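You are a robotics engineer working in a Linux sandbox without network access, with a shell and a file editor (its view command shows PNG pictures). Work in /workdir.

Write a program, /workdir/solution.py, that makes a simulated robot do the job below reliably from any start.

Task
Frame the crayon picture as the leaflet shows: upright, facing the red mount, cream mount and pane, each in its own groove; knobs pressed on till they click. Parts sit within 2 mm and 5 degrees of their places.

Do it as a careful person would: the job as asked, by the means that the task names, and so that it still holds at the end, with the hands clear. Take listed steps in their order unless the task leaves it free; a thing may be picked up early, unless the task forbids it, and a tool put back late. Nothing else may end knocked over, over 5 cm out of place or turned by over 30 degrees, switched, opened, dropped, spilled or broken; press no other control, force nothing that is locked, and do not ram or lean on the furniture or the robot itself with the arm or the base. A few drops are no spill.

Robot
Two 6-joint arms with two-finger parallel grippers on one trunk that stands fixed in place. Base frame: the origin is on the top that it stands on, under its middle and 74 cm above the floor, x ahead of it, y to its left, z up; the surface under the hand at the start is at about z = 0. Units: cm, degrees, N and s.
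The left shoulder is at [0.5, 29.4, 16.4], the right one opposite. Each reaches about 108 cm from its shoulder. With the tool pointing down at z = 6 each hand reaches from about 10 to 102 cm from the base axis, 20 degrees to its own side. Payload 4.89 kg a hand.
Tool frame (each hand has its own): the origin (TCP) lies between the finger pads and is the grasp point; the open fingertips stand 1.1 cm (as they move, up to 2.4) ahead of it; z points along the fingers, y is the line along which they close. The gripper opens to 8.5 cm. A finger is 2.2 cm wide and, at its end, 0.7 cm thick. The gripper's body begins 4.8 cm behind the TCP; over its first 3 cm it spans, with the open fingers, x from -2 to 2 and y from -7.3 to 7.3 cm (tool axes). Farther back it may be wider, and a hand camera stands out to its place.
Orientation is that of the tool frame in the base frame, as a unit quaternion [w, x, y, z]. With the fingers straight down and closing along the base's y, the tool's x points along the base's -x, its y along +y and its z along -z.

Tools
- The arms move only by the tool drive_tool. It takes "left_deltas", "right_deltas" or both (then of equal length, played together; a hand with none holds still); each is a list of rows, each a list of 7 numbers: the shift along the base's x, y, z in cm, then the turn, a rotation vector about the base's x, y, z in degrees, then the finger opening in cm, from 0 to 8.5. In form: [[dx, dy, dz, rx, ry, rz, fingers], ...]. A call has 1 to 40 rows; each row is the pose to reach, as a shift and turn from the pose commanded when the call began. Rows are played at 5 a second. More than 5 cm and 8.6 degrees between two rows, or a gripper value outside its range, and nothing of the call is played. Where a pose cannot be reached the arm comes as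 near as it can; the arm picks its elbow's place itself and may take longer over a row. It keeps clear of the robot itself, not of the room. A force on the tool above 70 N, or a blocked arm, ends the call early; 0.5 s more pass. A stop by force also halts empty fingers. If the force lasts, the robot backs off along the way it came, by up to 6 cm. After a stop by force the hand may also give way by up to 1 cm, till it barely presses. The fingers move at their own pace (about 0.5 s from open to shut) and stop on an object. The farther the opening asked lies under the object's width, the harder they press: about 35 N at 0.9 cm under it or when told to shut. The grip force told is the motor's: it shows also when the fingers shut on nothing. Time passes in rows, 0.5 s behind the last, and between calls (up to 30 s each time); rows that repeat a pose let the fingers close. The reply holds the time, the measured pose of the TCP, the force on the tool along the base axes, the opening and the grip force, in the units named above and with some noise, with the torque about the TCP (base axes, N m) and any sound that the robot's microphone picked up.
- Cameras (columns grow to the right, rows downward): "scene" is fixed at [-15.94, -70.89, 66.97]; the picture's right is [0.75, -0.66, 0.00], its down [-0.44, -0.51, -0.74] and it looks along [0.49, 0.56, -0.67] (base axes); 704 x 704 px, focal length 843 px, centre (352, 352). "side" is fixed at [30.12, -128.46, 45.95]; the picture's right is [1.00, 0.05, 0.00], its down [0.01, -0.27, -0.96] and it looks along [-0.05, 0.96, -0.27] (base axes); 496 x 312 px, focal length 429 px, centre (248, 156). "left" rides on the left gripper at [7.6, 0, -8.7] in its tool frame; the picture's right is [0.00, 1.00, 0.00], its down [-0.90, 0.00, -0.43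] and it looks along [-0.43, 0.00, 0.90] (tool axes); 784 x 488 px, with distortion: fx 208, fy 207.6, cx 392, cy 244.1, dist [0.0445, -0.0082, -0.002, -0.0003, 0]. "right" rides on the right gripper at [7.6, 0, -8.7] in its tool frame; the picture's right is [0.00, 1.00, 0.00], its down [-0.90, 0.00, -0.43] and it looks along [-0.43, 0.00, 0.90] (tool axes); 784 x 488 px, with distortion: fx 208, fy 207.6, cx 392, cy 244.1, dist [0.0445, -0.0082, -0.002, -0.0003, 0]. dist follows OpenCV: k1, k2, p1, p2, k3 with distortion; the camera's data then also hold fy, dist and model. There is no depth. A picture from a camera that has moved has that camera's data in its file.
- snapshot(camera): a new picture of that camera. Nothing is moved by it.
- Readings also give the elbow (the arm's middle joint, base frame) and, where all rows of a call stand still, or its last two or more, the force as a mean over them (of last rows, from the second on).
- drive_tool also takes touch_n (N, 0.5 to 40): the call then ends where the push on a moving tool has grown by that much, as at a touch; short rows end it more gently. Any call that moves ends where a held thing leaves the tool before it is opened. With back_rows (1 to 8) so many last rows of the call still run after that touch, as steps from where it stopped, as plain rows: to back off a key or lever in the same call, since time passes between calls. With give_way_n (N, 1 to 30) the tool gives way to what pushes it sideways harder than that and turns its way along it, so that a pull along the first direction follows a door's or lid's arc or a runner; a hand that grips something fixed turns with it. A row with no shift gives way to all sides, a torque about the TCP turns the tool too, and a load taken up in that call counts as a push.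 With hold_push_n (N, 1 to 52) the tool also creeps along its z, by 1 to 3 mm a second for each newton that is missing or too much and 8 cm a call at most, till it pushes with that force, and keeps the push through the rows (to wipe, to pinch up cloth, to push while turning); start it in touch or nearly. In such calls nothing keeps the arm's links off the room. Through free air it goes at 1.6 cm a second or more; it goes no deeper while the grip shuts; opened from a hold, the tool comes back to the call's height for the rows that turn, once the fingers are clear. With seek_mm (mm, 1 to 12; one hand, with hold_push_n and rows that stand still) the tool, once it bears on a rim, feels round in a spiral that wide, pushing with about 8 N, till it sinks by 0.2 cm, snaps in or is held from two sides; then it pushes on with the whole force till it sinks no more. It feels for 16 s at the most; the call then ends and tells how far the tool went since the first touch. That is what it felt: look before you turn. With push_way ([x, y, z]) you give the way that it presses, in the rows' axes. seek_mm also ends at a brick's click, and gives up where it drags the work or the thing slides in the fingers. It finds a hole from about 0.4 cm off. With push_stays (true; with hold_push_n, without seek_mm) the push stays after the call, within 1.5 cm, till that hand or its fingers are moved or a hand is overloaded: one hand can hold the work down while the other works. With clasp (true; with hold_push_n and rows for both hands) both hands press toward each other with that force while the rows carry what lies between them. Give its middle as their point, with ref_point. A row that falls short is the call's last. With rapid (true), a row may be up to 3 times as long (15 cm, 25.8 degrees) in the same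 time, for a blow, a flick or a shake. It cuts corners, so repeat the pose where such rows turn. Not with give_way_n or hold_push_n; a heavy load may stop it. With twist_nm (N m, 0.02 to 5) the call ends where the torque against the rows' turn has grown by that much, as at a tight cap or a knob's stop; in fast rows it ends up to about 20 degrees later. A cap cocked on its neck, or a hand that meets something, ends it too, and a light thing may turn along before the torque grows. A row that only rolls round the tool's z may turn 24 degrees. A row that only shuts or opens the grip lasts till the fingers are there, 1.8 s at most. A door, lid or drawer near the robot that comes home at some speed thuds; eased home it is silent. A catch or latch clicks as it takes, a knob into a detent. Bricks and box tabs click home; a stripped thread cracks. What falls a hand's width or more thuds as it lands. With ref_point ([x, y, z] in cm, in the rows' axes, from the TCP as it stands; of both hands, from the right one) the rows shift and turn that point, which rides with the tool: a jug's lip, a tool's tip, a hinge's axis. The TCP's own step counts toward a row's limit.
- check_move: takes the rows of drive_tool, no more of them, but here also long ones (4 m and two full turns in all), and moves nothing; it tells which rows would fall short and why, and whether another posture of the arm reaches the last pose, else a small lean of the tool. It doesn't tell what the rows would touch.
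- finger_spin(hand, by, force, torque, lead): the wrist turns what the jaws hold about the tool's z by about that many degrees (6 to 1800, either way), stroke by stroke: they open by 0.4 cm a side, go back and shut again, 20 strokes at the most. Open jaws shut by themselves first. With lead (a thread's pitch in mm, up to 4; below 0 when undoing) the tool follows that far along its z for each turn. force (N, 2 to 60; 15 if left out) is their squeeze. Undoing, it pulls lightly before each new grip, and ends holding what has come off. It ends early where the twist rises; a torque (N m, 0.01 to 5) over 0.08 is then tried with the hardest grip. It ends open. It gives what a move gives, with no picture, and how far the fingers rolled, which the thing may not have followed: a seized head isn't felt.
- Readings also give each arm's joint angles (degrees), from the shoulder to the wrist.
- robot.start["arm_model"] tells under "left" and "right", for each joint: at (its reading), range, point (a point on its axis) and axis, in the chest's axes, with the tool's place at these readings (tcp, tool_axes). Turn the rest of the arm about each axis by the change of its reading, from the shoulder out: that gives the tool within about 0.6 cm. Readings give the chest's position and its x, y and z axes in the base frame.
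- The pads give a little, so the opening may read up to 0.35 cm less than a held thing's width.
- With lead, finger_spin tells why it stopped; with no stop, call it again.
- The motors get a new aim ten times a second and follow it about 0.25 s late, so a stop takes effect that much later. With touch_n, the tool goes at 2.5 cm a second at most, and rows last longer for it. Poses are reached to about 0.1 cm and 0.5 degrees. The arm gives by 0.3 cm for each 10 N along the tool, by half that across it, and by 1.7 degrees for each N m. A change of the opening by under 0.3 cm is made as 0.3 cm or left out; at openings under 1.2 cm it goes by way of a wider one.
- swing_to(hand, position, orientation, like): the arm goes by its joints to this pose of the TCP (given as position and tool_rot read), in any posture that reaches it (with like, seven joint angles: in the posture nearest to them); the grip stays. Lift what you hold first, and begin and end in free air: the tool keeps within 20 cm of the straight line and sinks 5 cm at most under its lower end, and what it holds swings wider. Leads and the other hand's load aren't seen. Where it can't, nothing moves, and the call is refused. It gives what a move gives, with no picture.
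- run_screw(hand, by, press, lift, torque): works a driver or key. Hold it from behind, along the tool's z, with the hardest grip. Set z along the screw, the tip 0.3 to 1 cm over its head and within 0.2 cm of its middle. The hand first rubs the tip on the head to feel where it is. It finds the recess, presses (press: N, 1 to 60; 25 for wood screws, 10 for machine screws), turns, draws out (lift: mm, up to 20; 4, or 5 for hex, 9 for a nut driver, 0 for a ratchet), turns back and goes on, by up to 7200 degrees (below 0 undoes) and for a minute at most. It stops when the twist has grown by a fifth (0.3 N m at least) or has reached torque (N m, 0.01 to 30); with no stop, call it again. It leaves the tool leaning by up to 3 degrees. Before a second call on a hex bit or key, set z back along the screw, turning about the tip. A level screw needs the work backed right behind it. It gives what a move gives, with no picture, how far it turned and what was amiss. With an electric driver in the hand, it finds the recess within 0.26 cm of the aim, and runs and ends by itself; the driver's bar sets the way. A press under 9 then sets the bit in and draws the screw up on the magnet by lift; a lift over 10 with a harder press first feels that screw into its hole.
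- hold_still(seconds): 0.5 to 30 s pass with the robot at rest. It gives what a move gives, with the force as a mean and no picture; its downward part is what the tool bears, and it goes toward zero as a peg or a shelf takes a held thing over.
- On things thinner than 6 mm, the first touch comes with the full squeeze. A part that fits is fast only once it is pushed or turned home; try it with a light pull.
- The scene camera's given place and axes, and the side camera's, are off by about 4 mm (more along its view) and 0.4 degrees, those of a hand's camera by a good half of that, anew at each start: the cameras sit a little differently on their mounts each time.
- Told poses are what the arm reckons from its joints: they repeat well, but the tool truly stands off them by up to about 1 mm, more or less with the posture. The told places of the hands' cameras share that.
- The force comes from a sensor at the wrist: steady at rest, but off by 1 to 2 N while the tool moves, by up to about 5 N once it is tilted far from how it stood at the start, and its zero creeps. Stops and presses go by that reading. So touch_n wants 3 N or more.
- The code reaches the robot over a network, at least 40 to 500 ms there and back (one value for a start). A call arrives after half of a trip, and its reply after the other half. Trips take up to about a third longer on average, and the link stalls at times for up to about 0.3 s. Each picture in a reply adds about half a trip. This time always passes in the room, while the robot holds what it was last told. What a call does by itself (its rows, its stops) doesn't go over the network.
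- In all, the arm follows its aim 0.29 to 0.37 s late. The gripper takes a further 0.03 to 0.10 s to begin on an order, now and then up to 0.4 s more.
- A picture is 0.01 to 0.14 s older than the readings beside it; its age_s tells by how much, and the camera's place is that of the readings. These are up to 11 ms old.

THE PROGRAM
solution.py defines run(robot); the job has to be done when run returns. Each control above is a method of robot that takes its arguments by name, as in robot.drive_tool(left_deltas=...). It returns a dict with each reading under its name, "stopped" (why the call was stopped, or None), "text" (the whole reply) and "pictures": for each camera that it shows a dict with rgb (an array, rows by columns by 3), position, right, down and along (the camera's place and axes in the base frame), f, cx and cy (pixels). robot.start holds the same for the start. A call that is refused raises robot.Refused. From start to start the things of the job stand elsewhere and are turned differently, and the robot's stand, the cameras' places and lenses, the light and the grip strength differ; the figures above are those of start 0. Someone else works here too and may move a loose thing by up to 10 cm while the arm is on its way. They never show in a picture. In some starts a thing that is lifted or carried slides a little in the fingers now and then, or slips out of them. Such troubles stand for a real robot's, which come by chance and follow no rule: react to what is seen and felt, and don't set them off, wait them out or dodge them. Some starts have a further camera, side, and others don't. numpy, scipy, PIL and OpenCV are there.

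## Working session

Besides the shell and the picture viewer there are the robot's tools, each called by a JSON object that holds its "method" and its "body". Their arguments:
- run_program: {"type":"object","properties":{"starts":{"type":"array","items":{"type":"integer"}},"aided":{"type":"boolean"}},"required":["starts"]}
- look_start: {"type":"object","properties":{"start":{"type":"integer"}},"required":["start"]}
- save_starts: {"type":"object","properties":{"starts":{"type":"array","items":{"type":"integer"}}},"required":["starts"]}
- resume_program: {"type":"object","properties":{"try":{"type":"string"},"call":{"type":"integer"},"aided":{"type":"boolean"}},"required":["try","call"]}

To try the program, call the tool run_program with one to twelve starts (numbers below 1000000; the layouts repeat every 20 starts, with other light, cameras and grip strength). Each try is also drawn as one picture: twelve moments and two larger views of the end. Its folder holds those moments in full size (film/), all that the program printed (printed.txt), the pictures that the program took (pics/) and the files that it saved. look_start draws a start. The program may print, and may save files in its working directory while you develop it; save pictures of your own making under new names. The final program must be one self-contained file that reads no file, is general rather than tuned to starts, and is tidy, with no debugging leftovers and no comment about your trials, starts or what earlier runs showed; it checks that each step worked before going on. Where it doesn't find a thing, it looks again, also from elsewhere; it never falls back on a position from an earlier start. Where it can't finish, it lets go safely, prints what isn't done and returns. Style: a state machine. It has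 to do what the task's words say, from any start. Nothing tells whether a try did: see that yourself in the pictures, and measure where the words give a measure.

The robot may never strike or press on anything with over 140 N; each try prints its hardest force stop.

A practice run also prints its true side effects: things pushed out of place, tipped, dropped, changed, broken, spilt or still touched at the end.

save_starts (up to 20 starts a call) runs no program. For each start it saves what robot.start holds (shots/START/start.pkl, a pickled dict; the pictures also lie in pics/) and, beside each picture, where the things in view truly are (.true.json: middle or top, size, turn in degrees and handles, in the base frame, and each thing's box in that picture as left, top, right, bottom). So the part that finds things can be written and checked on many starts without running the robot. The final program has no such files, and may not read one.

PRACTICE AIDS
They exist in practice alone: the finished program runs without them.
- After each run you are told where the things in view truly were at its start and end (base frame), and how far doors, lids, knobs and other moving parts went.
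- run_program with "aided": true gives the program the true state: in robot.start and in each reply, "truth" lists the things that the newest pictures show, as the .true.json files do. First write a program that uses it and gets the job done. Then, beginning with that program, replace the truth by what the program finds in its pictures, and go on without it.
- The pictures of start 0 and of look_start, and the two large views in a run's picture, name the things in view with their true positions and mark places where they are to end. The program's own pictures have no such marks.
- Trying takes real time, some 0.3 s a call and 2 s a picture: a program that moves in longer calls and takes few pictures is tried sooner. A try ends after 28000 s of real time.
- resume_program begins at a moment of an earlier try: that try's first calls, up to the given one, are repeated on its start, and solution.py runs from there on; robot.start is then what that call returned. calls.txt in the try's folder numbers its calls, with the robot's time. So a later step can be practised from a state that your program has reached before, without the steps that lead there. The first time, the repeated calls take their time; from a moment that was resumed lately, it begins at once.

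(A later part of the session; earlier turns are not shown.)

```bash
cd /workdir && ls && wc -l src/*.py && cat build.py && cat py lg.sh
```

```text
build.py
dev.py
devsrc
lg.sh
mont.py
pics
py
runs
shots
solution.py
src
src_v1
start0
sub.py
t1.py
t2.py
t3.py
t4.py
tmp
   107 src/a_base.py
   165 src/b_shapes.py
   281 src/c_vision.py
   126 src/d_find.py
   126 src/d_hunt.py
    90 src/e_arm.py
   274 src/f_rig.py
   337 src/g_scout.py
   319 src/h_plan.py
   464 src/i_job.py
  2289 total
import glob,sys,pickle,base64
src=''.join(open(f).read() for f in sorted(glob.glob('/workdir/src/*.py')))
for f in sys.argv[1:]:
    if f.startswith('@'):
        run,call,*name=f[1:].split(':'); S=pickle.load(open(glob.glob('/workdir/runs/*'+run)[-1]+'/states.pkl','rb'))
        n,st,data=[s for s in S if s[0]==int(call) and (not name or s[1]==name[0])][0]; print('resume',n,st)
        src+='\nRESUME=%r\n'%((n,name[1] if len(name)>1 else st,base64.b64encode(data)),)
    elif '=' in f: src+='\n'+f+'\n'
    else: src+='\n\n'+open('/workdir/devsrc/'+f+'.py').read()
compile(src,'solution.py','exec')
open('/workdir/solution.py','w').write(src)
print(len(src.splitlines()),'lines')
#!/bin/bash
PYTHONPATH=/workdir:$PYTHONPATH exec python3 "$@"
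#!/bin/bash
# usage: lg.sh run [from-regex] [to-regex]
d=$(ls -d /workdir/runs/*$1 | tail -1)
sed -n "/${2:-SURVEY}/,/${3:-NOTHING}/p" $d/log.txt | grep -v "drive.*{} miss" | sed 's/  */ /g; s/\[ /[/g; s/-0\. /0 /g; s/0\. /0 /g; s/STOP stopped in row/STOP/; s/ hand): the force on the tool changed by as much as was asked.*/) touch/' | cut -c1-${W:-190}
```

```bash
cd /workdir && cat src/a_base.py src/b_shapes.py
```

```text
import itertools
import re
from dataclasses import dataclass
from enum import Enum

import cv2
import numpy as np
from scipy import ndimage
from scipy.spatial.transform import Rotation

HANDS = ("left", "right")
OTHER = {"left": "right", "right": "left"}
SIDE = {"left": 1, "right": -1}
UP = np.array([0.0, 0.0, 1.0])


class Trouble(Exception):
    """A step did not work; the state machine decides what to try next."""


# --------------------------------------------------------------------------
# Rigid transforms (4 x 4, cm and degrees)
# --------------------------------------------------------------------------

def rigid(position=(0, 0, 0), rotation=None):
    pose = np.eye(4)
    pose[:3, 3] = position
    if rotation is not None:
        pose[:3, :3] = rotation
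    return pose


def shift(x=0.0, y=0.0, z=0.0):
    return rigid((x, y, z))


def turn(x=0.0, y=0.0, z=0.0):
    """A turn by the rotation vector (x, y, z)."""
    return rigid(rotation=cv2.Rodrigues(np.radians([x, y, z]))[0])


def nudge(step):
    """The transform of a six-vector: a shift, then a rotation vector."""
    return shift(*step[:3]) @ turn(*step[3:])


def nudges(steps):
    """The transforms of many six-vectors."""
    poses = np.tile(np.eye(4), (len(steps), 1, 1))
    poses[:, :3, 3], poses[:, :3, :3] = steps[:, :3], Rotation.from_rotvec(steps[:, 3:], degrees=True).as_matrix()
    return poses


def about(pivot, move):
    """A move that is given in the axes of a pivot."""
    return pivot @ move @ inverse(pivot)


def rotvec(rotation):
    return Rotation.from_matrix(rotation).as_rotvec(degrees=True)


def gap(first, second):
    """The six-vector that leads from one pose to another, in the first one's axes."""
    between = inverse(first) @ second
    return np.r_[between[:3, 3], rotvec(between[:3, :3])]


def within(first, second, distance, angle):
    off = gap(first, second)
    return np.linalg.norm(off[:3]) < distance and np.linalg.norm(off[3:]) < angle


def inverse(pose):
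    return rigid(-pose[:3, :3].T @ pose[:3, 3], pose[:3, :3].T)


def carry(pose, points):
    return np.asarray(points, float) @ pose[:3, :3].T + pose[:3, 3]


def yaw_of(pose):
    return np.degrees(np.arctan2(pose[1, 0], pose[0, 0]))


def tilt_of(pose):
    return np.degrees(np.arccos(np.clip(pose[2, 2], -1, 1)))


def wrap(angle):
    return (angle + 180) % 360 - 180


def flat(x, y, z, yaw):
    """An upright pose."""
    return shift(x, y, z) @ turn(z=yaw)


def hand_pose(position, yaw, lean=0.0):
    """Fingers down, the camera on the side opposite to yaw, the wrist leaning toward yaw."""
    return rigid(position) @ turn(z=yaw) @ turn(y=180 + lean)


def box(x, y, z):
    """A box as its lowest and its highest corner; a single number is a half width."""
    spans = [(-s, s) if np.isscalar(s) else sorted(s) for s in (x, y, z)]
    return np.array(spans, float).T


# --------------------------------------------------------------------------
# The kit's shapes
# --------------------------------------------------------------------------

class Shape:
    """What a thing looks like.

    lines: straight edges; details: edges on the +x face, which blur together when seen from aside;
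    clouds: convex bodies, of which only the outline counts;
    solids: boxes that hide what lies behind; bulk: boxes to keep clear of;
    marks: pairs of a cue (a colour or an edge) and the points that show it;
    sketch: the few long edges by which it is known from afar.
    """

    def __init__(self, lines=(), clouds=(), solids=(), bulk=None, marks=(), details=(), sketch=()):
        self.lines, self.details, self.sketch = (np.array(edges, float).reshape(-1, 2, 3)
                                                 for edges in (lines, details, sketch))
        self.clouds, self.solids, self.marks = list(clouds), list(solids), list(marks)
        self.bulk = self.solids if bulk is None else bulk
        if self.bulk:
            self.corners = np.vstack([grid(*part.T) for part in self.bulk])
            self.centre = shift(*self.bulk[0].mean(0))

    def edges(self, eye):
        """All edges as seen from eye."""
        result = [self.lines] + [self.details] * bool(eye[0] > 1 + 0.7 * abs(eye[1]))
        for cloud in self.clouds:
            ahead = cloud.mean(0) - eye
            across = np.linalg.svd(ahead[None])[2][1:]
            rays = cloud - eye
            image = 1e3 * (rays @ across.T) / np.maximum(rays @ ahead, 1e-3)[:, None] * np.linalg.norm(ahead)
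            result.append(loop(cloud[cv2.convexHull(image.astype(np.float32), returnPoints=False)[:, 0]]))
        return np.concatenate(result)

    def spheres(self):
        """Spheres that fill the bulk."""
        result = []
        for low, high in self.bulk:
            radius = np.clip((high - low).min() / 2, 0.3, 1.2)
            inset = np.minimum(0.7 * radius, (high - low) / 2)
            counts = np.ceil((high - low - 2 * inset) / 2.2).astype(int) + 1
            points = grid(*[np.linspace(a, b, n) for a, b, n in zip(low + inset, high - inset, counts)])
            result.append(np.c_[points, np.full(len(points), radius)])
        return np.vstack(result)


def grid(xs, ys, zs):
    return np.array(list(itertools.product(*map(np.atleast_1d, (xs, ys, zs)))), float)


def loop(corners):
    corners = np.array(corners, float)
    return np.stack([corners, np.roll(corners, -1, axis=0)], axis=1)


def ring(x, radius, z, count=14):
    angles = np.arange(count) * 2 * np.pi / count
    return np.c_[x + radius * np.cos(angles), radius * np.sin(angles), np.full(count, z)]


def lathe(x, profile):
    return np.vstack([ring(x, radius, z, 20) for radius, z in profile])


def rectangle(x, y, z, middle=0.0):
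    return loop([(middle - x, -y, z), (middle + x, -y, z), (middle + x, y, z), (middle - x, y, z)])


def box_edges(x, y, height):
    bottom, top = rectangle(x, y, 0), rectangle(x, y, height)
    return np.concatenate([bottom, top, np.stack([bottom[:, 0], top[:, 0]], axis=1)])


def outline_marks(x, y, z):
    return [("edge x", grid((-x, x), np.linspace(-0.8, 0.8, 7) * y, z)),
            ("edge y", grid(np.linspace(-0.85, 0.85, 9) * x, (-y, y), z))]


BOARD_TOP, RACK_FLOOR = 1.8, 0.6
FOOT_TOP, SOCKET_X, SOCKET_DEPTH = 2.6, 9.0, 1.4
POST_TOP, PEG_TOP, PEG_X = 13.8, 16.4, -0.3
GROOVES, GROOVE_END = (-1.05, -0.35, 0.35, 1.05), 2.65
SHEET_HALF, SHEET_TOP = 8.52, 12.08
RAIL_TOP, RAIL_HOLE_X = 1.4, 9.3
KNOB_TOP = 1.7


def board_shape():
    return Shape(box_edges(12.5, 15, BOARD_TOP), solids=[box(12.5, 15, (0, BOARD_TOP))],
                 marks=[("wood", grid((-11, -4, 3, 11), (-13.5, -12, -2, 12, 13.5), BOARD_TOP))]
                 + outline_marks(12.5, 15, BOARD_TOP))


def foot_shape():
    sockets = [rectangle(1.05, 1.85, FOOT_TOP, x) for x in (-SOCKET_X, SOCKET_X)]
    return Shape(np.concatenate([box_edges(12.5, 5.5, FOOT_TOP)[4:]] + sockets),
                 solids=[box(12.5, 5.5, (0, FOOT_TOP))],
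                 marks=[("grey", grid(np.linspace(-11, 11, 7), (-4, 4), FOOT_TOP)),
                        ("edge x", grid((-10.05, -7.95, 7.95, 10.05), (-0.9, 0.9), FOOT_TOP))]
                 + outline_marks(12.5, 5.5, FOOT_TOP))


def post_shape():
    """Upright on its origin, the grooves facing +x."""
    body = np.delete(box_edges(1, 1.8, POST_TOP), 5, axis=0)
    grooves = [[(1, y + side, 2.5), (1, y + side, POST_TOP - 0.6)] for y in GROOVES for side in (-0.135, 0.135)]
    funnels = [[(0.25, -1.3, POST_TOP), (0.25, 1.3, POST_TOP)]]
    peg = lathe(PEG_X, [(0.4, POST_TOP), (0.4, PEG_TOP - 0.1), (0.3, PEG_TOP)])
    solids = [box(1, 1.8, (0, POST_TOP)), box((PEG_X - 0.26, PEG_X + 0.26), 0.26, (POST_TOP, PEG_TOP - 0.1))]
    return Shape(np.concatenate([body, funnels]), [peg], solids, details=grooves, sketch=box_edges(1, 1.8, POST_TOP),
                 marks=[("walnut", grid(0, (-1, 1), z)) for z in (2.5, 7.5, 13)])


def sheet_shape(window=None, clear=False):
    """Upright on its origin; the picture's drawing faces +y."""
    slab = box(SHEET_HALF, 0.09, (0, SHEET_TOP))
    outline = loop([(-SHEET_HALF, 0, 0), (SHEET_HALF, 0, 0), (SHEET_HALF, 0, SHEET_TOP), (-SHEET_HALF, 0, SHEET_TOP)])
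    lines, solids = outline[:0], [] if clear else [slab]
    if window:
        x, bar = SHEET_HALF - window[0], window[1]
        lines = loop([(-x, 0, bar), (x, 0, bar), (x, 0, SHEET_TOP - bar), (-x, 0, SHEET_TOP - bar)])
        solids = [box((s * (x + 0.1), s * SHEET_HALF), 0.09, (0, SHEET_TOP)) for s in (-1, 1)]
        solids += [box(SHEET_HALF, 0.09, z) for z in ((0, bar - 0.1), (SHEET_TOP - bar + 0.1, SHEET_TOP))]
    return Shape(lines, [grid(*slab.T)], solids, [slab], sketch=np.concatenate([outline, lines]))


def rail_shape():
    holes = [loop(ring(x, 0.46, z, 10)) for x in (-RAIL_HOLE_X, RAIL_HOLE_X) for z in (0, RAIL_TOP)]
    body = box_edges(10.6, 1.8, RAIL_TOP)
    return Shape(np.concatenate([body] + holes), solids=[box(10.6, 1.8, (0, RAIL_TOP))], sketch=body,
                 marks=[("walnut", grid(np.linspace(-8, 8, 5), (-0.9, 0.9), RAIL_TOP / 2))])


def knob_shape():
    body = lathe(0, [(1.02, 0), (1.09, 0.3), (1.09, 1.1), (0.89, 1.55), (0.5, KNOB_TOP)])
    return Shape(loop(ring(0, 0.44, 0, 8)), [body], [box(0.7, 0.7, (0, 1.4))], [box(1.1, 1.1, (0, KNOB_TOP))],
                 marks=[("brass", ring(0, 0.7, 0.9, 10)), ("not brass", ring(0, 2.2, 0.9, 10))])


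def leaflet_shape():
    """The front edge along y through the origin, the page leaning back toward +x."""
    page = np.array([(0, -21, 0.1), (0, 21, 0.1), (14, 21, 26.5), (14, -21, 26.5)])
    steps = [box((x, 20), 21.3, (0, (x + 2) * 26.5 / 14)) for x in np.arange(0, 14, 2.0)]
    margin = np.array([(0.53 * z, y, z) for z in (1.5, 6) for y in (-20.2, -1, 20.2)])
    return Shape(loop(page), bulk=steps,
                 marks=[("white", margin), ("grey", grid(-1.2, (-15, -5, 5, 15), 0)),
                        ("not white", grid(1.5, (-23, 23), 1.5)), ("edge x", grid(0, np.linspace(-19, 19, 9), 0))])


def slot_shape():
    return Shape([[(-SHEET_HALF, 0, BOARD_TOP - RACK_FLOOR), (SHEET_HALF, 0, BOARD_TOP - RACK_FLOOR)]])


SHAPES = {"foot": foot_shape(), "board": board_shape(), "leaflet": leaflet_shape(), "post": post_shape(),
          "picture": sheet_shape(), "red mount": sheet_shape((2.05, 1.52)), "cream mount": sheet_shape((1.45, 0.92)),
          "pane": sheet_shape(clear=True), "rail": rail_shape(), "knob": knob_shape(), "slot": slot_shape()}
SHEETS = ("picture", "red mount", "cream mount", "pane")
ORDER = ("post", "post") + SHEETS + ("rail", "knob", "knob")

# The places that the two boards have for their parts.
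CRADLES = (("post", flat(-1, 6, RACK_FLOOR, 0)), ("post", flat(6.5, 6, RACK_FLOOR, 0)), ("rail", flat(-8, 0, 2.6, 90)),
           ("knob", flat(-1, -6, BOARD_TOP, 0)), ("knob", flat(6.5, -6, BOARD_TOP, 0)))
SLOTS = tuple(shift(0, y, RACK_FLOOR) for y in (-10.5, -4.3, 1.9, 8.1))
```

```bash
cd /workdir && cat src/e_arm.py src/f_rig.py
```

```text
# --------------------------------------------------------------------------
# The arms' bulk, to keep them off the room, each other and themselves
# --------------------------------------------------------------------------

UPPER_ARM, FOREARM, WRIST_OFFSET, WRIST_LINK, WRIST_TO_TCP = 42.5, 39.2, 13.4, 10.0, 24.2
PALM = np.vstack([np.c_[grid((-1, 0, 1), (-2, 0, 2), -5.8), np.full(9, 1.0)],
                  [(0, 0, -11, 4.4), (8.0, 0, -10.3, 3.0), (5.0, 0, -12.5, 2.0)]])


def beads(start, end, radius, count):
    """Spheres (x, y, z, radius) strung from start to end."""
    return np.c_[np.linspace(start, end, count), np.full(count, radius)]


def hand_spheres(opening):
    """The gripper and its camera in the tool frame, without the finger pads."""
    half, tip = opening / 2, fingertip(opening)
    spheres = [beads((0, 0, -8.6), (0, 0, -17), 4.4, 4), [(8.0, 0, -10.3, 3.0), (5.0, 0, -12.5, 2.0)]]
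    for side in (-1, 1):
        spheres += [beads((0, side * (half + 1.1), tip - 4.6), (0, side * 5.0, -6.5), 2.0, 3)]
    return np.vstack(spheres)


def pad_spheres(opening):
    half, tip, sides = opening / 2, fingertip(opening), np.array([-1, 1])
    layers = [(grid((-1.1, 1.1), np.r_[sides * half, sides * (half + 0.7)], tip), 0),
              (grid((-0.75, 0, 0.75), sides * (half + 0.35), tip - np.linspace(0.35, 3.4, 6)), 0.35),
              (grid((-0.5, 0.5), sides * (half + 0.9), tip - 2.7), 0.6)]
    return np.vstack([np.c_[points, np.full(len(points), radius)] for points, radius in layers])


def place_spheres(pose, spheres):
    return np.c_[carry(pose, spheres[:, :3]), spheres[:, 3]]


def sphere_gap(first, second):
    distance = np.linalg.norm(first[:, None, :3] - second[None, :, :3], axis=-1)
    return float((distance - first[:, None, 3] - second[None, :, 3]).min())


def box_gap(spheres, pose, boxes):
    boxes = np.array(boxes)
    local = carry(inverse(pose), spheres[:, :3])[:, None]
    beyond = np.maximum(boxes[None, :, 0] - local, local - boxes[None, :, 1])
    distance = np.linalg.norm(np.maximum(beyond, 0), axis=-1) + np.minimum(beyond.max(-1), 0)
    return float((distance - spheres[:, None, 3]).min())


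class Posture:
    """Where an arm's links are, elbow up, when its tool has a given pose."""

    def __init__(self, shoulder, tool, opening):
        side, axis = np.sign(shoulder[1]), tool[:3, 2]
        wrist = tool[:3, 3] - WRIST_TO_TCP * axis
        out = (wrist - shoulder)[:2]
        span = np.linalg.norm(out)
        heading = np.arctan2(out[1], out[0]) + side * np.arcsin(min(WRIST_OFFSET / span, 1))
        ahead = np.array([np.cos(heading), np.sin(heading), 0])
        inward = side * np.array([ahead[1], -ahead[0], 0])
        link = side * np.cross(inward, axis)
        square = np.linalg.norm(link)
        link /= max(square, 1e-6)
        knuckle = wrist - WRIST_LINK * link
        far, high = (knuckle - shoulder) @ ahead, knuckle[2] - shoulder[2]
        stretch = np.hypot(far, high)
        bend = (UPPER_ARM ** 2 + stretch ** 2 - FOREARM ** 2) / (2 * UPPER_ARM * stretch)
        rise = np.arctan2(high, far) + np.arccos(np.clip(bend, -1, 1))
        elbow = shoulder + UPPER_ARM * (np.cos(rise) * ahead + np.sin(rise) * UP)

        self.heading = side * np.degrees(heading)
        self.roll = np.degrees(np.arctan2(link @ tool[:3, 1], -link @ tool[:3, 0]))
        self.reached = (span > WRIST_OFFSET + 3 and 16 < stretch < UPPER_ARM + FOREARM - 2
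                        and square > 0.35 and abs(self.roll) < 172 and np.degrees(rise) < 175)
        self.root = np.vstack([beads(shoulder - 14 * UP, shoulder + 1 * UP, 6.8, 4),
                               beads(shoulder + 4 * inward, shoulder + 15.8 * inward, 6.2, 4),
                               beads(shoulder + 13.8 * inward, elbow + 13.8 * inward, 5.2, 12)])
        self.middle = np.vstack([beads(elbow + 2 * inward, elbow + 15 * inward, 6.0, 4),
                                 beads(elbow + 0.7 * inward, knuckle - 12.7 * inward, 4.3, 12),
                                 beads(knuckle - 14 * inward, knuckle, 4.3, 5)])
        self.end = np.vstack([beads(knuckle - link, wrist + link, 4.3, 4),
                              beads(wrist - 2 * axis, wrist + 6 * axis, 4.3, 3),
                              place_spheres(tool, hand_spheres(opening))])
        self.pads = place_spheres(tool, pad_spheres(opening))
        self.spheres = np.vstack([self.root, self.middle, self.end])

    def own_gap(self):
        return min(sphere_gap(np.vstack([self.end, self.pads]), self.root),
                   sphere_gap(self.end[7:], self.middle[:16]))


# --------------------------------------------------------------------------
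# Moving and looking
# --------------------------------------------------------------------------

ROOM_MARGIN, LOAD_MARGIN, OWN_MARGIN, ARM_MARGIN = 1.2, 0.5, 4.3, 4.0
FARTHEST_X = 68.0
DOWN = turn(y=180)
PARKING = ((46, 33, 40), (52, 38, 42), (54, 46, 44), (44, 52, 42), (40, 28, 46), (30, 62, 42), (40, 34, 56))


def split_pose(pose):
    """A tool pose as x, y, z, the two parts of its swing from straight down, and its yaw."""
    axis = np.cross(-UP, pose[:3, 2])
    swing = axis[:2] / max(np.linalg.norm(axis), 1e-9) * np.degrees(np.arccos(np.clip(-pose[2, 2], -1, 1)))
    return np.r_[pose[:3, 3], swing, yaw_of(turn(*-swing) @ pose @ inverse(DOWN))]


def join_pose(values):
    return rigid(values[:3]) @ turn(*values[3:5]) @ turn(z=values[5]) @ DOWN


def strides(waypoints, shift_step, turn_step):
    """Tool poses along a chain of split poses, easing in and out of each leg."""
    poses = []
    for start, end in zip(waypoints, waypoints[1:]):
        size = max(np.linalg.norm((end - start)[:3]) / shift_step,
                   (np.linalg.norm((end - start)[3:5]) + abs(end[5] - start[5])) / turn_step)
        if size > 1e-3:
            speeds = np.r_[0.5, np.ones(int(size)), 0.5]
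            poses += [join_pose(start + (end - start) * t) for t in np.cumsum(speeds) / speeds.sum()]
    return poses


def parkings(hand):
    return [hand_pose((x, SIDE[hand] * y, z), 0) for x, y, z in PARKING]


def with_sag(load, pads):
    """A load's spheres with a margin, and again as far down as it may slide between the pads."""
    sag = np.clip((load[:, 2] + load[:, 3]).max() - pads[:, 2].min(), 0, 3)
    return np.vstack([load + (0, 0, -depth, LOAD_MARGIN) for depth in (0, sag)])


class Rig:
    """The robot with its latest readings, and what is known of the things around it."""

    def __init__(self, robot):
        self.robot, self.reading, self.things, self.clicks = robot, robot.start, [], 0
        self.mounts = {hand: Unknown(CAMERA_MOUNT) for hand in HANDS}
        self.grips = {hand: min(self.opening(hand), 8.5) for hand in HANDS}
        self.shoulders = {hand: np.add(robot.start["arm_model"][hand]["point"][0], robot.start["chest position"])
                          for hand in HANDS}

    # Readings

    def tool(self, hand):
        w, x, y, z = self.reading[hand + "_tool_rot"]
        return rigid(self.reading[hand + "_position"], Rotation.from_quat([x, y, z, w]).as_matrix())

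    def tools(self):
        return {hand: self.tool(hand) for hand in HANDS}

    def opening(self, hand):
        return self.reading[hand + "_grip_width"]

    def force(self, hand):
        return np.array(self.reading[hand + "_ft_force"])

    def load(self, hand):
        return next((thing for thing in self.things if thing.parent == hand), None)

    def look(self, hand):
        picture = self.robot.snapshot(camera=hand)["pictures"][hand]
        axes = Rotation.from_matrix(np.c_[picture["right"], picture["down"], picture["along"]]).as_matrix()
        tools = self.tools()
        tools[hand][:3, :3] = axes @ CAMERA_MOUNT[:3, :3].T
        return View(picture, hand, tools, {h: self.opening(h) for h in HANDS}, self.mounts[hand])

    # Plain moves

    def rows(self, hand, poses, start):
        return [[float(v) for v in (*(pose[:3, 3] - start[:3, 3]), *rotvec(pose[:3, :3] @ start[:3, :3].T),
                                    self.grips[hand])] for pose in poses]

    def drive(self, hand, poses, grip=None, **options):
        """Play the poses; returns why the robot stopped early, or None."""
        if grip is not None:
            self.grips[hand] = grip
        poses, start = list(poses) + [poses[-1]], self.tool(hand)
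        while poses:
            turned = [np.linalg.norm(gap(start, pose)[3:]) > 160 for pose in poses[:40]]
            count = turned.index(True) if any(turned) else len(turned)
            self.reading = self.robot.drive_tool(**{hand + "_deltas": self.rows(hand, poses[:count], start)}, **options)
            self.clicks += bool(re.search(r"heard:.*(snap|click)", self.reading["text"]))
            if self.reading["stopped"]:
                return self.reading["stopped"]
            poses, start = poses[count:], poses[count - 1]
        return None

    def straight(self, hand, goal, step=1.5, **options):
        """Go in a straight line, step cm a row."""
        start, end = split_pose(self.tool(hand)), split_pose(goal)
        end[5] = start[5] + wrap(end[5] - start[5])
        return self.drive(hand, strides([start, end], step, 4) or [goal], **options)

    def settle(self, hand, goal, point=(0, 0, 0)):
        """Take out the little by which a move misses its goal, at a point given in the tool frame."""
        for _ in range(6):
            tool = self.tool(hand)
            miss = carry(goal, point) - carry(tool, point)
            if np.abs(gap(tool, goal)[3:]).max() > 0.5:
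                self.straight(hand, goal)
            elif np.abs(miss * (1, 1, 0.4)).max() > 0.05:
                self.drive(hand, [shift(*0.7 * miss) @ tool])
            else:
                break

    def lower(self, hand, depth, step, force):
        """Go straight down, step cm a row; True if a touch of that force ended the move."""
        count = int(np.ceil(max(depth, 0.01) / step))
        poses = [shift(z=-depth * (row + 1) / count) @ self.tool(hand) for row in range(count)]
        return self.drive(hand, poses, touch_n=force) is not None

    def lift(self, hand, height, step=1.0, **options):
        return self.straight(hand, shift(z=height) @ self.tool(hand), step, **options)

    def back_off(self, hand, distance, **options):
        return self.straight(hand, self.tool(hand) @ shift(z=-distance), 1.0, **options)

    def set_grip(self, hand, opening):
        self.drive(hand, [self.tool(hand)] * 3, opening)

    # Moves that keep clear of things

    def posture(self, hand, tool=None, opening=None):
        return Posture(self.shoulders[hand], self.tool(hand) if tool is None else tool,
                       self.opening(hand) if opening is None else opening)

    def others(self, hand, tool=None):
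        """Spheres over the other arm and what it holds, as it stands or with its tool at a pose."""
        other, load = OTHER[hand], self.load(OTHER[hand])
        tool = self.tool(other) if tool is None else tool
        posture = self.posture(other, tool)
        held = [place_spheres(tool @ load.pose, load.shape.spheres())] if load else []
        return np.vstack([posture.spheres, posture.pads] + held)

    def room(self, spheres, but=None):
        """How far the spheres are from the table and from all things that no hand holds."""
        gaps = [box_gap(spheres, thing.world(), thing.shape.bulk) for thing in self.things
                if thing is not but and thing.parent not in HANDS]
        return min(gaps + [(spheres[:, 2] - spheres[:, 3]).min()])

    def clearance(self, hand, tool, opening, others=None, load=None, working_on=None, margin=ROOM_MARGIN):
        """The room to spare (cm) with the tool at a pose; load is spheres in the tool frame.

        The hand may touch the thing that it is working on, and its pads are then left out.
        """
        posture = self.posture(hand, tool, opening)
        if not posture.reached:
            return -99.0
        links = np.vstack([posture.root[4:], posture.middle]) + (0, 0, 0, margin)
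        end = (posture.end if working_on else np.vstack([posture.end, posture.pads])) + (0, 0, 0, margin)
        body = np.vstack([posture.spheres, posture.pads])
        spare = [posture.own_gap() - OWN_MARGIN, FARTHEST_X - (body[:, 0] + body[:, 3]).max()]
        if load is not None:
            load = place_spheres(tool, load)
            spare.append(sphere_gap(load, posture.root) - 2.0)
            body = np.vstack([body, load])
            end = end if working_on else np.vstack([end, with_sag(load, posture.pads)])
        if others is not None:
            spare.append(sphere_gap(body, others) - ARM_MARGIN)
        if working_on and working_on.parent not in HANDS:
            spare.append(box_gap(links, working_on.world(), working_on.shape.bulk))
        return min(spare + [self.room(np.vstack([links, end]), working_on)])

    def route(self, hand, goal, opening=None, other_tool=None):
        """A chain of split poses that leads the hand clear of everything to goal, or None."""
        opening = max(self.opening(hand), opening or 0)
        others, thing = self.others(hand, other_tool), self.load(hand)
        load = place_spheres(thing.pose, thing.shape.spheres()) if thing else None
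        start, end = split_pose(self.tool(hand)), split_pose(goal)
        first, last = self.posture(hand), self.posture(hand, goal)
        sweep = SIDE[hand] * (last.heading - first.heading) - (last.roll - first.roll)
        end[5] = start[5] + sweep + wrap(end[5] - start[5] - sweep)

        def spare(pose):
            return self.clearance(hand, pose, opening, others, load)

        ends = [(pose, max(spare(pose), -5.0)) for pose in (self.tool(hand), goal)]
        if ends[1][1] < -0.6:
            return None

        def least(pose):
            """Straight above a tight end, the way may be as tight as there."""
            aside = [np.linalg.norm((pose - at)[:2, 3]) + np.linalg.norm(gap(at, pose)[3:]) / 8 for at, _ in ends]
            return min(0.0, *(room + 0.5 * away for (_, room), away in zip(ends, aside))) - 0.1

        def effort(chain):
            legs = np.diff(chain, axis=0)
            length = np.linalg.norm(legs[:, :3], axis=1) + np.linalg.norm(legs[:, 3:], axis=1) / 6
            return length.sum() + bool(thing) * max(pose[2] for pose in chain)

        chance, chains = np.random.default_rng(1), [[start, end]]
        for height in max(start[2], end[2]) + np.array([0, 2, 5, 8, 13, 19, 26]):
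            up, over = np.r_[start[:2], height, start[3:]], np.r_[end[:2], height, end[3:]]
            vias = (up + over) / 2 + chance.normal(0, 1, (9, 6)) * (10, 10, 2, 6, 6, 15)
            chains += [[start, up, over, end]] + [[start, up, via, over, end] for via in vias[:6]]
            chains += [[start, via, end] for via in vias[6:]]
        for chain in sorted(chains, key=effort):
            poses = strides(chain, 1.5, 6)
            order = np.argsort(np.arange(len(poses)) % 5, kind="stable")
            if all(spare(poses[i]) >= least(poses[i]) for i in order):
                return chain
        return None

    def travel(self, hand, goal, grip=None):
        """Go to a pose through free air; False if there is no clear way."""
        chain = self.route(hand, goal, grip)
        if chain is None:
            return False
        pace = (2.5, 6.0) if self.load(hand) else (4.0, 8.0)
        stopped = self.drive(hand, strides(chain, *pace) or [goal], grip)
        off = gap(self.tool(hand), goal)
        if stopped or np.linalg.norm(off[:3]) > 0.6 or np.linalg.norm(off[3:]) > 2:
            raise Trouble(f"the {hand} arm did not arrive ({stopped or 'it fell short'})")
        return True

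    def travel_to_any(self, hand, goals, grip=None):
        return any(self.travel(hand, goal, grip) for goal in goals)

    def reach(self, hand, goals, grip=None):
        """Go to the first of the poses that has a clear way, if need be after the other hand has made room."""
        for goal in goals:
            if self.travel(hand, goal, grip):
                return
            for aside in parkings(OTHER[hand]):
                if self.route(hand, goal, grip, aside) and self.travel(OTHER[hand], aside):
                    if self.travel(hand, goal, grip):
                        return
        raise Trouble(f"the {hand} arm has no clear way")

    def park(self, hand, keep_off=()):
        """Take a hand out of the way, and off the other arm's postures that are to come."""
        others = np.vstack([self.others(hand)] + [posture.spheres for posture in keep_off])
        poses = [pose for pose in parkings(hand) if self.clearance(hand, pose, 8.5) > 0]
        poses.sort(key=lambda pose: -min(sphere_gap(self.posture(hand, pose).spheres, others), 9))
        if not self.travel_to_any(hand, poses):
            raise Trouble(f"the {hand} arm has no clear way aside")

    def vantages(self, hand, points, facings, distance, keep_off=None):
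        """Clear poses, best first, whose camera sees all the points from about one of the facings."""
        chance, count, centre = np.random.default_rng(2), 12000, np.mean(points, axis=0)
        facings = np.array(facings, float) / np.linalg.norm(facings, axis=1, keepdims=True)
        wanted = facings[chance.integers(len(facings), size=count)]
        ways = wanted + chance.normal(0, 1, (count, 3)) * chance.uniform(0.05, 0.5, (count, 1))
        ways /= np.linalg.norm(ways, axis=1, keepdims=True)
        ranges = distance * chance.uniform(0.9, 1.5, count)
        swings = chance.normal(0, 1, (count, 3)) * (1, 1, 0) * chance.uniform(0, 30, (count, 1))
        yaws = chance.uniform(-180, 180, (count, 1)) * UP
        axes = (Rotation.from_rotvec(swings, degrees=True) * Rotation.from_rotvec(yaws, degrees=True)).as_matrix()
        axes = axes @ DOWN[:3, :3]
        eyes = centre + ways * ranges[:, None]
        seen = (np.array(points)[None] - eyes[:, None]) @ (axes @ CAMERA_MOUNT[:3, :3])
        across, down = (seen[..., i] / np.maximum(seen[..., 2], 1e-6) for i in (0, 1))
        fits = np.all((np.abs(across) < 1.2) & (down > -0.95) & (down < 0.08), axis=1)
        cost = (np.degrees(np.arccos(np.clip(np.sum(ways * wanted, 1), -1, 1))) + 40 * ranges / distance
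                + 0.3 * np.linalg.norm(swings, axis=1) + 10 * np.abs(across).max(1))
        others = self.others(hand) if keep_off is None else keep_off
        order = np.flatnonzero(fits)[np.argsort(cost[fits])]
        poses = (rigid(eyes[index] - axes[index] @ CAMERA_MOUNT[:3, 3], axes[index]) for index in order[:1500])
        return itertools.islice((pose for pose in poses if abs(self.posture(hand, pose).roll) < 150
                                 and self.clearance(hand, pose, self.opening(hand), others) > 1.5), 8)
```

```bash
cd /workdir && cat src/h_plan.py
```

```text
# --------------------------------------------------------------------------
# The frame, and how to take each part to it
# --------------------------------------------------------------------------

@dataclass
class Handling:
    """How one kind of part is put in. Heights count from the part's seat."""
    hover: float    # height at which it is measured and aimed
    entry: float    # height at which it enters its opening
    slack: float    # height from which it may be left to sink in
    push: float     # force that takes it in
    slant: float    # how far the fingers may be from upright
    spins: tuple    # turns of the part that come to the same


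POST = Handling(5.2, SOCKET_DEPTH, 0.2, 12, 62, (0,))
SHEET = Handling(17.0, POST_TOP - SOCKET_DEPTH - 0.05, 6.0, 4, 50, (0, 180))
RAIL = Handling(5.0, PEG_TOP - POST_TOP, 0.8, 12, 45, (0, 180))
KNOB = Handling(3.8, PEG_TOP - POST_TOP - RAIL_TOP, 0.4, 10, 22, tuple(range(0, 360, 30)))
HANDLING = {"post": POST, "rail": RAIL, "knob": KNOB, **dict.fromkeys(SHEETS, SHEET)}

RELEASE_OPENING, SCOOP_OPENING, SLIDE_OPENING = 1.6, 3.0, 4.0
DETOUR_COST = 120


class Frame:
    """The foot with the parts that are in place, and where the next one belongs."""

    def __init__(self, foot):
        self.foot, self.parts = foot, []

    def wanted(self):
        return ORDER[len(self.parts)] if len(self.parts) < len(ORDER) else None

    def picture_spin(self):
        """The turn of the picture on the foot; before it is in, the one that faces the robot."""
        if len(self.parts) > 2:
            return 0 if self.parts[2].pose[1, 1] > 0 else 180
        return 0 if self.foot.pose[0, 1] < 0 else 180

    def seat(self, spin, index=None):
        """The pose on the foot of the next part, or of the one with that place in the order."""
        index = len(self.parts) if index is None else index
        name = ORDER[index]
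        if name == "post":
            return turn(z=180 * index) @ shift(-SOCKET_X, 0, FOOT_TOP - SOCKET_DEPTH)
        first, second = (post.pose for post in self.parts[:2])
        if name == "knob":
            return flat(*carry((first, second)[index % 2], (PEG_X, 0, POST_TOP + RAIL_TOP)), spin)
        front = np.cos(np.radians(spin if name == "picture" else self.picture_spin()))
        x, y = (PEG_X, 0) if name == "rail" else (0.4, front * GROOVES[SHEETS.index(name)])
        start, end = carry(first, (x, y, POST_TOP)), carry(second, (x, -y, POST_TOP))
        middle, yaw = (start + end) / 2, np.degrees(np.arctan2(*(end - start)[1::-1]))
        return flat(*middle[:2], middle[2] if name == "rail" else GROOVE_END, yaw + spin)

    def misfit(self, part, index=None):
        """The six-vector from the nearest of its seats to a part."""
        offs = [gap(self.foot.pose @ self.seat(spin, index) @ part.shape.centre, part.world() @ part.shape.centre)
                for spin in HANDLING[part.name].spins]
        return min(offs, key=np.linalg.norm) * (1, 1, 1, 1, 1, part.name != "knob")

    def fits(self, part, index=None):
        off = self.misfit(part, index)
        return np.linalg.norm(off[:3]) < 0.25 and np.linalg.norm(off[3:]) < 5


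@dataclass
class Grasp:
    pose: np.ndarray    # the tool in the part's axes
    width: float        # of the part between the pads
    cost: float


@dataclass
class Pick:
    hand: str
    part: Thing
    grasp: Grasp
    opening: float
    direct: bool        # whether the grasp also serves at the seat


def slant(tool):
    return 180 - tilt_of(tool)


def both_ways(*amounts):
    return sorted({sign * amount for amount in amounts for sign in (1, -1)}, key=abs)


def sheet_edges():
    """Places along a sheet's edges: their frames, with z outward, the sheet's length behind them and a cost."""
    for quarter, cost in ((0, 0), (90, 20), (180, 10), (270, 20)):
        length, half = (SHEET_TOP, SHEET_HALF) if quarter % 180 == 0 else (2 * SHEET_HALF, SHEET_TOP / 2)
        for along in both_ways(0, 0.35 * half, 0.7 * half):
            yield shift(z=SHEET_TOP / 2) @ turn(y=quarter) @ shift(along, 0, length / 2), length, cost + 9 * abs(along)


def grasps(name):
    """The ways to hold a part. A side is a frame with z toward the hand and y along the closing line."""
    shape, centre, yaws = SHAPES[name], SHAPES[name].centre, (0, 180)
    if name == "post":
        sides = [(shift(z=z) @ turn(z=yaw), width, cost + 4 * (11.6 - z))
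                 for yaw, width, cost in ((0, 3.6, 0), (90, 2.0, 12)) for z in (11.6, 9, 6.5, 4, 2)]
        depths, leans = (1.0, 0.0), both_ways(*range(0, 61, 10), 75, 90, 110)
    elif name == "rail":
        sides = [(centre @ shift(x) @ turn(x=roll) @ shift(z=rise), width, 4 * abs(x)) for x in both_ways(0, 3, 6)
                 for roll, rise, width in ((0, 0, 3.6), (90, 1.1, RAIL_TOP), (-90, 1.1, RAIL_TOP))]
        depths, leans = (1.3, 0.5, 0.1), both_ways(0, 10, 20, 35)
    elif name == "knob":
        sides, yaws = [(centre, 2.2, 0)], range(0, 360, 30)
        depths, leans = (0.72, 0.4, 0.15), both_ways(0, 10, 20, 30, *range(45, 181, 15))
    else:
        sides = [(edge @ shift(z=-1), 0.2, cost) for edge, _, cost in sheet_edges()]
        depths, leans = (2.2, 0.8), both_ways(0, 10, 20, 28, 35, 42)
    found = [Grasp(side @ hand_pose((0, 0, 0), yaw, lean) @ shift(z=depth - fingertip(width)), width,
                   cost + 15 * (depths[0] - depth) + 0.5 * abs(lean) + 4 * (lean < 0))
             for (side, width, cost), yaw, depth, lean in itertools.product(sides, yaws, depths, leans)]
    return [grasp for grasp in found if box_gap(PALM, inverse(grasp.pose), shape.bulk) > 0.3]


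@dataclass
class Scoop:
    """A finger under the edge of a lying sheet, which it raises about the opposite edge."""
    hand: str
    edge: np.ndarray    # on the sheet's lower edge, x into the sheet and z out of its upper face
    length: float
    roll: float
    dip: float          # of the fingers into the sheet's plane
    reach: float        # of the finger under the sheet

    def hinged(self, angle):
        return self.edge @ about(shift(self.length), turn(y=angle))

    def tool(self, angle, dip, reach, play=0.0):
        finger = shift(reach - fingertip(SCOOP_OPENING), 0, SCOOP_OPENING / 2 - play) @ turn(y=90) @ turn(z=self.roll)
        return self.hinged(angle) @ turn(y=dip) @ finger

    def entry(self, back=0.0):
        return self.tool(0, self.dip, self.reach - back, 0.2)

    def arc(self, steps):
        """The angles of the sheet and the tool's poses till the sheet stands steep, in line with the fingers."""
        last = max(70 + np.degrees(np.arcsin(self.edge[2, 0])), self.dip)
        return [(angle, self.tool(angle, self.dip * (1 - angle / last), self.reach))
                for angle in np.linspace(0, last, steps + 1)[1:]]


def far_cost(hand, pose):
    return 1.5 * np.clip(-SIDE[hand] * pose[1, 3], 0, 30)


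class Planner:
    """Chooses moves that keep the hands clear of everything they are not meant to touch."""

    def __init__(self, rig, frame):
        self.rig, self.frame = rig, frame
        self.roots = {OTHER[hand]: rig.posture(hand, parkings(hand)[0]).root[:8] for hand in HANDS}

    def spare(self, hand, tools, opening, part, margin=ROOM_MARGIN, load=None):
        """The least room at some tool poses, capped, and below 0 if one of them will not do."""
        rig, least = self.rig, 1.5
        for tool in tools:
            if rig.room(place_spheres(tool, pad_spheres(opening)), part) < 0.04:
                return -1.0
            least = min(least, rig.clearance(hand, tool, opening, self.roots[hand], load, part, margin))
            if least < 0 or abs(rig.posture(hand, tool).roll) > 165:
                return -1.0
        return least

    def strain(self, hand, tool, room):
        return 6 * (1.5 - room) + abs(self.rig.posture(hand, tool).roll) / 60

    def release_height(self, tool, width, part):
        """How near its seat the hand can take a part and still open, or None if not near enough."""
        opening = width + RELEASE_OPENING
        spheres = np.vstack([pad_spheres(width), pad_spheres(opening), hand_spheres(opening) + (0, 0, 0, ROOM_MARGIN)])
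        heights = np.arange(0, HANDLING[part.name].slack + 0.01, 0.2)

        def clear(height):
            return self.rig.room(place_spheres(shift(z=height) @ tool, spheres), part) > 0.05

        return next(filter(clear, heights)) if clear(heights[-1]) else None

    def fitting(self, hand, part, grasp):
        """The cost and spin of the best way to put a part in with a grasp, or None."""
        handling, frame, options = HANDLING[part.name], self.frame, []
        for spin in handling.spins if slant(grasp.pose) < handling.slant else ():
            tool = frame.foot.pose @ frame.seat(spin) @ grasp.pose
            height = self.release_height(tool, grasp.width, part)
            if height is not None:
                room = self.spare(hand, [shift(z=h) @ tool for h in (height, handling.hover)],
                                  grasp.width + RELEASE_OPENING, part)
                if room >= 0:
                    unusual = part.name in SHEETS and spin != frame.picture_spin()
                    options.append((self.strain(hand, tool, room) + 2 * height + 12 * unusual, spin))
        return min(options, default=None)

    def liftable(self, hand, tool, grasp, part):
        load = place_spheres(inverse(grasp.pose), part.shape.spheres())
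        return self.spare(hand, [shift(z=rise) @ tool for rise in (3, 7)], grasp.width, part, load=load) >= 0

    def pick(self, parts):
        """The best way to take one of the parts as it stands or lies, or None."""
        options, best, least = [], None, np.inf
        for part, grasp in itertools.product(parts, grasps(parts[0].name)):
            tool = part.world() @ grasp.pose
            if slant(tool) < 58 + 3 * tool[2, 3]:
                cost = grasp.cost + 0.5 * slant(tool) + 30 * abs(tool[2, 1])
                options += [(cost + far_cost(hand, tool), hand, part, grasp, tool) for hand in HANDS]
        for cost, hand, part, grasp, tool in sorted(options, key=lambda option: option[0]):
            if cost > least:
                break
            for opening, cramp in ((grasp.width + 2.4, 0), (grasp.width + 1.1, 10)):
                room = self.spare(hand, [tool @ shift(z=-back) for back in (0, 1.5, 3, 6)], opening, part)
                if room >= 0 and self.liftable(hand, tool, grasp, part):
                    fitting = self.fitting(hand, part, grasp)
                    cost += cramp + self.strain(hand, tool, room)
                    cost += fitting[0] if fitting else DETOUR_COST + 0.7 * slant(grasp.pose)
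                    if cost < least:
                        best, least = Pick(hand, part, grasp, opening, bool(fitting)), cost
                    break
        return best

    def sweeps_clear(self, part, poses):
        """Whether a part can go through the poses and meet no more than it touches now."""
        spheres = part.shape.spheres()
        rooms = (self.rig.room(place_spheres(pose, spheres), part) for pose in [part.world()] + poses)
        least = min(next(rooms), 0) - 0.25
        return all(room > least for room in rooms)

    def scoop(self, part, pose):
        """The best way to get a finger under a sheet that lies at a pose, or None."""
        options = []
        for (place, length, cost), pitch in itertools.product(sheet_edges(), (40, 48, 58)):
            place = pose @ place
            inward, up = -place[:3, 2], place[:3, 1] * np.sign(place[2, 1])
            edge = rigid(place[:3, 3] - 0.1 * up, np.c_[inward, np.cross(up, inward), up])
            dip = max(pitch + np.degrees(np.arcsin(inward[2])), 0)
            for reach in (1.6, 1.2, 0.9) if dip < 60 and inward[2] > -0.8 and abs(edge[2, 1]) < 0.4 else ():
                probe = Scoop("left", edge, length, 90, dip, reach)
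                if self.rig.room(place_spheres(probe.entry(), pad_spheres(SCOOP_OPENING)), part) > 0.15:
                    options += [(cost + dip - 25 * reach + far_cost(hand, edge), Scoop(hand, edge, length, roll, dip, reach))
                                for hand in HANDS for roll in (90, -90)]
                    break
        for _, scoop in sorted(options, key=lambda option: option[0]):
            angles, tools = zip(*scoop.arc(5))
            tools = [scoop.entry(back) for back in (0, 2, 4)] + list(tools)
            raised = [scoop.hinged(angle) @ inverse(scoop.edge) @ pose for angle in angles]
            if self.spare(scoop.hand, tools, SCOOP_OPENING, part, 0.2) >= 0 and self.sweeps_clear(part, raised):
                return scoop
        return None

    def slide(self, part):
        """The hand, its pose on a flat sheet and the shortest shift that lets a finger under, or None."""
        pose, centre = part.world(), part.world() @ part.shape.centre

        def borne(point, inset):
            sphere = np.array([[*point[:2], centre[2, 3] - 0.5, 0]])
            return all(self.rig.room(sphere + (x, y, 0, 0), part) < 0 for x, y, _ in grid(*[(-inset, inset)] * 2, 0))

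        if abs(pose[2, 1]) < 0.995 or not borne(centre[:3, 3], 0):
            return None
        bars = [pose @ place @ shift(z=-0.6) for place, _, _ in list(sheet_edges())[::5]]
        presses = [hand_pose(bar[:3, 3] + (0, 0, 0.1 + fingertip(SLIDE_OPENING)), yaw_of(bar) + yaw)
                   for bar in bars for yaw in (90, -90)]
        for distance, bearing in itertools.product(np.arange(1.5, 20, 1.5), range(0, 360, 15)):
            way = carry(turn(z=yaw_of(presses[0]) + bearing), (distance, 0, 0))
            moves = [shift(*way * share) for share in np.linspace(0, 1, int(distance / 2) + 2)]
            if not (borne(centre[:3, 3] + way, 1.5) and self.sweeps_clear(part, [move @ pose for move in moves])
                    and self.scoop(part, moves[-1] @ pose) and self.scoop(part, shift(*-0.7 * way / distance) @ moves[-1] @ pose)):
                continue
            for press, hand in sorted(itertools.product(presses, HANDS), key=lambda pair: far_cost(pair[1], pair[0])):
                tips = [carry(move @ press, (0, y, 0)) for move in (moves[0], moves[-1]) for y in both_ways(2.4)]
                if all(borne(tip, 0.3) for tip in tips) and self.spare(
                        hand, [move @ press for move in moves] + [shift(z=6) @ press], SLIDE_OPENING, part) >= 0:
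                    return hand, press, way
        return None

    def meetings(self, hand, part):
        """Poses in the air at which the other hand can take a sheet, each with a grasp that serves at the seat."""
        rig, taker, chance, options = self.rig, OTHER[hand], np.random.default_rng(7), []
        fit = [grasp for grasp in grasps(part.name) if grasp.cost < 26 and self.fitting(taker, part, grasp)]
        for axes in Rotation.random(6000 if fit else 0, chance).as_matrix():
            pose = rigid(chance.uniform((28, -18, 24), (52, 18, 42)), axes) @ inverse(part.shape.centre)
            grasp = fit[chance.integers(len(fit))]
            slants = slant(pose @ inverse(part.pose)), slant(pose @ grasp.pose)
            if max(slants) < 100:
                options.append((sum(slants) + 3 * grasp.cost, pose @ inverse(part.pose), pose @ grasp.pose, grasp))
        load = place_spheres(part.pose, part.shape.spheres())
        for _, giving, taking, grasp in sorted(options, key=lambda option: option[0]):
            givers = [rig.posture(hand, giving @ shift(z=-back), 2.6) for back in (0, 5)]
            others = np.vstack([np.vstack([giver.spheres, giver.pads]) for giver in givers])
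            if (all(giver.reached and abs(giver.roll) < 160 for giver in givers)
                    and abs(rig.posture(taker, taking).roll) < 160
                    and all(rig.clearance(taker, taking @ shift(z=-back), 2.6, others) > 0.3 for back in (0, 9))
                    and all(rig.clearance(hand, giving @ shift(z=-back), 2.6, load=load) > 0.5 for back in (0, 5))):
                yield giving, grasp

    def restings(self, hand, part, width):
        """Tool poses that set a held part on a free piece of the table: a sheet flat, the rest upright."""
        tool = hand_pose((0, 0, 0), 0)
        top = tool @ part.pose @ turn(x=90 * (part.name in SHEETS))
        axis = np.cross(top[:3, 2], UP)
        axis = axis / np.linalg.norm(axis) if np.linalg.norm(axis) > 0.01 else tool[:3, 1]
        tilt, spheres = tilt_of(top), place_spheres(part.pose, part.shape.spheres())
        places = grid(np.arange(14, 56, 3), np.arange(-51, 52, 3), 4.6)
        places = [place for place in places if self.rig.room(np.array([[*place, 4.5]])) > 0]
        places.sort(key=lambda place: np.linalg.norm(place[:2] - (36, 16 * SIDE[hand])))
        for left in (0, 90) if part.name == "post" else range(0, 181, 15):
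            for place, yaw in itertools.product(places[:60] if abs(tilt - left) < 58 else (), range(0, 360, 45)):
                pose = turn(z=yaw) @ turn(*axis * (tilt - left)) @ tool
                corners = carry(pose @ part.pose, part.shape.corners)
                pose = shift(*(place - corners.mean(0))[:2], -corners[:, 2].min()) @ pose
                around = place_spheres(pose, spheres) * (1, 1, 0, 0) + (0, 0, 4.6, 4.5)
                if self.rig.room(around) > 0 and self.spare(hand, [pose, pose @ shift(z=-4)], width + 1.0, part, 0.5) >= 0:
                    yield pose
```

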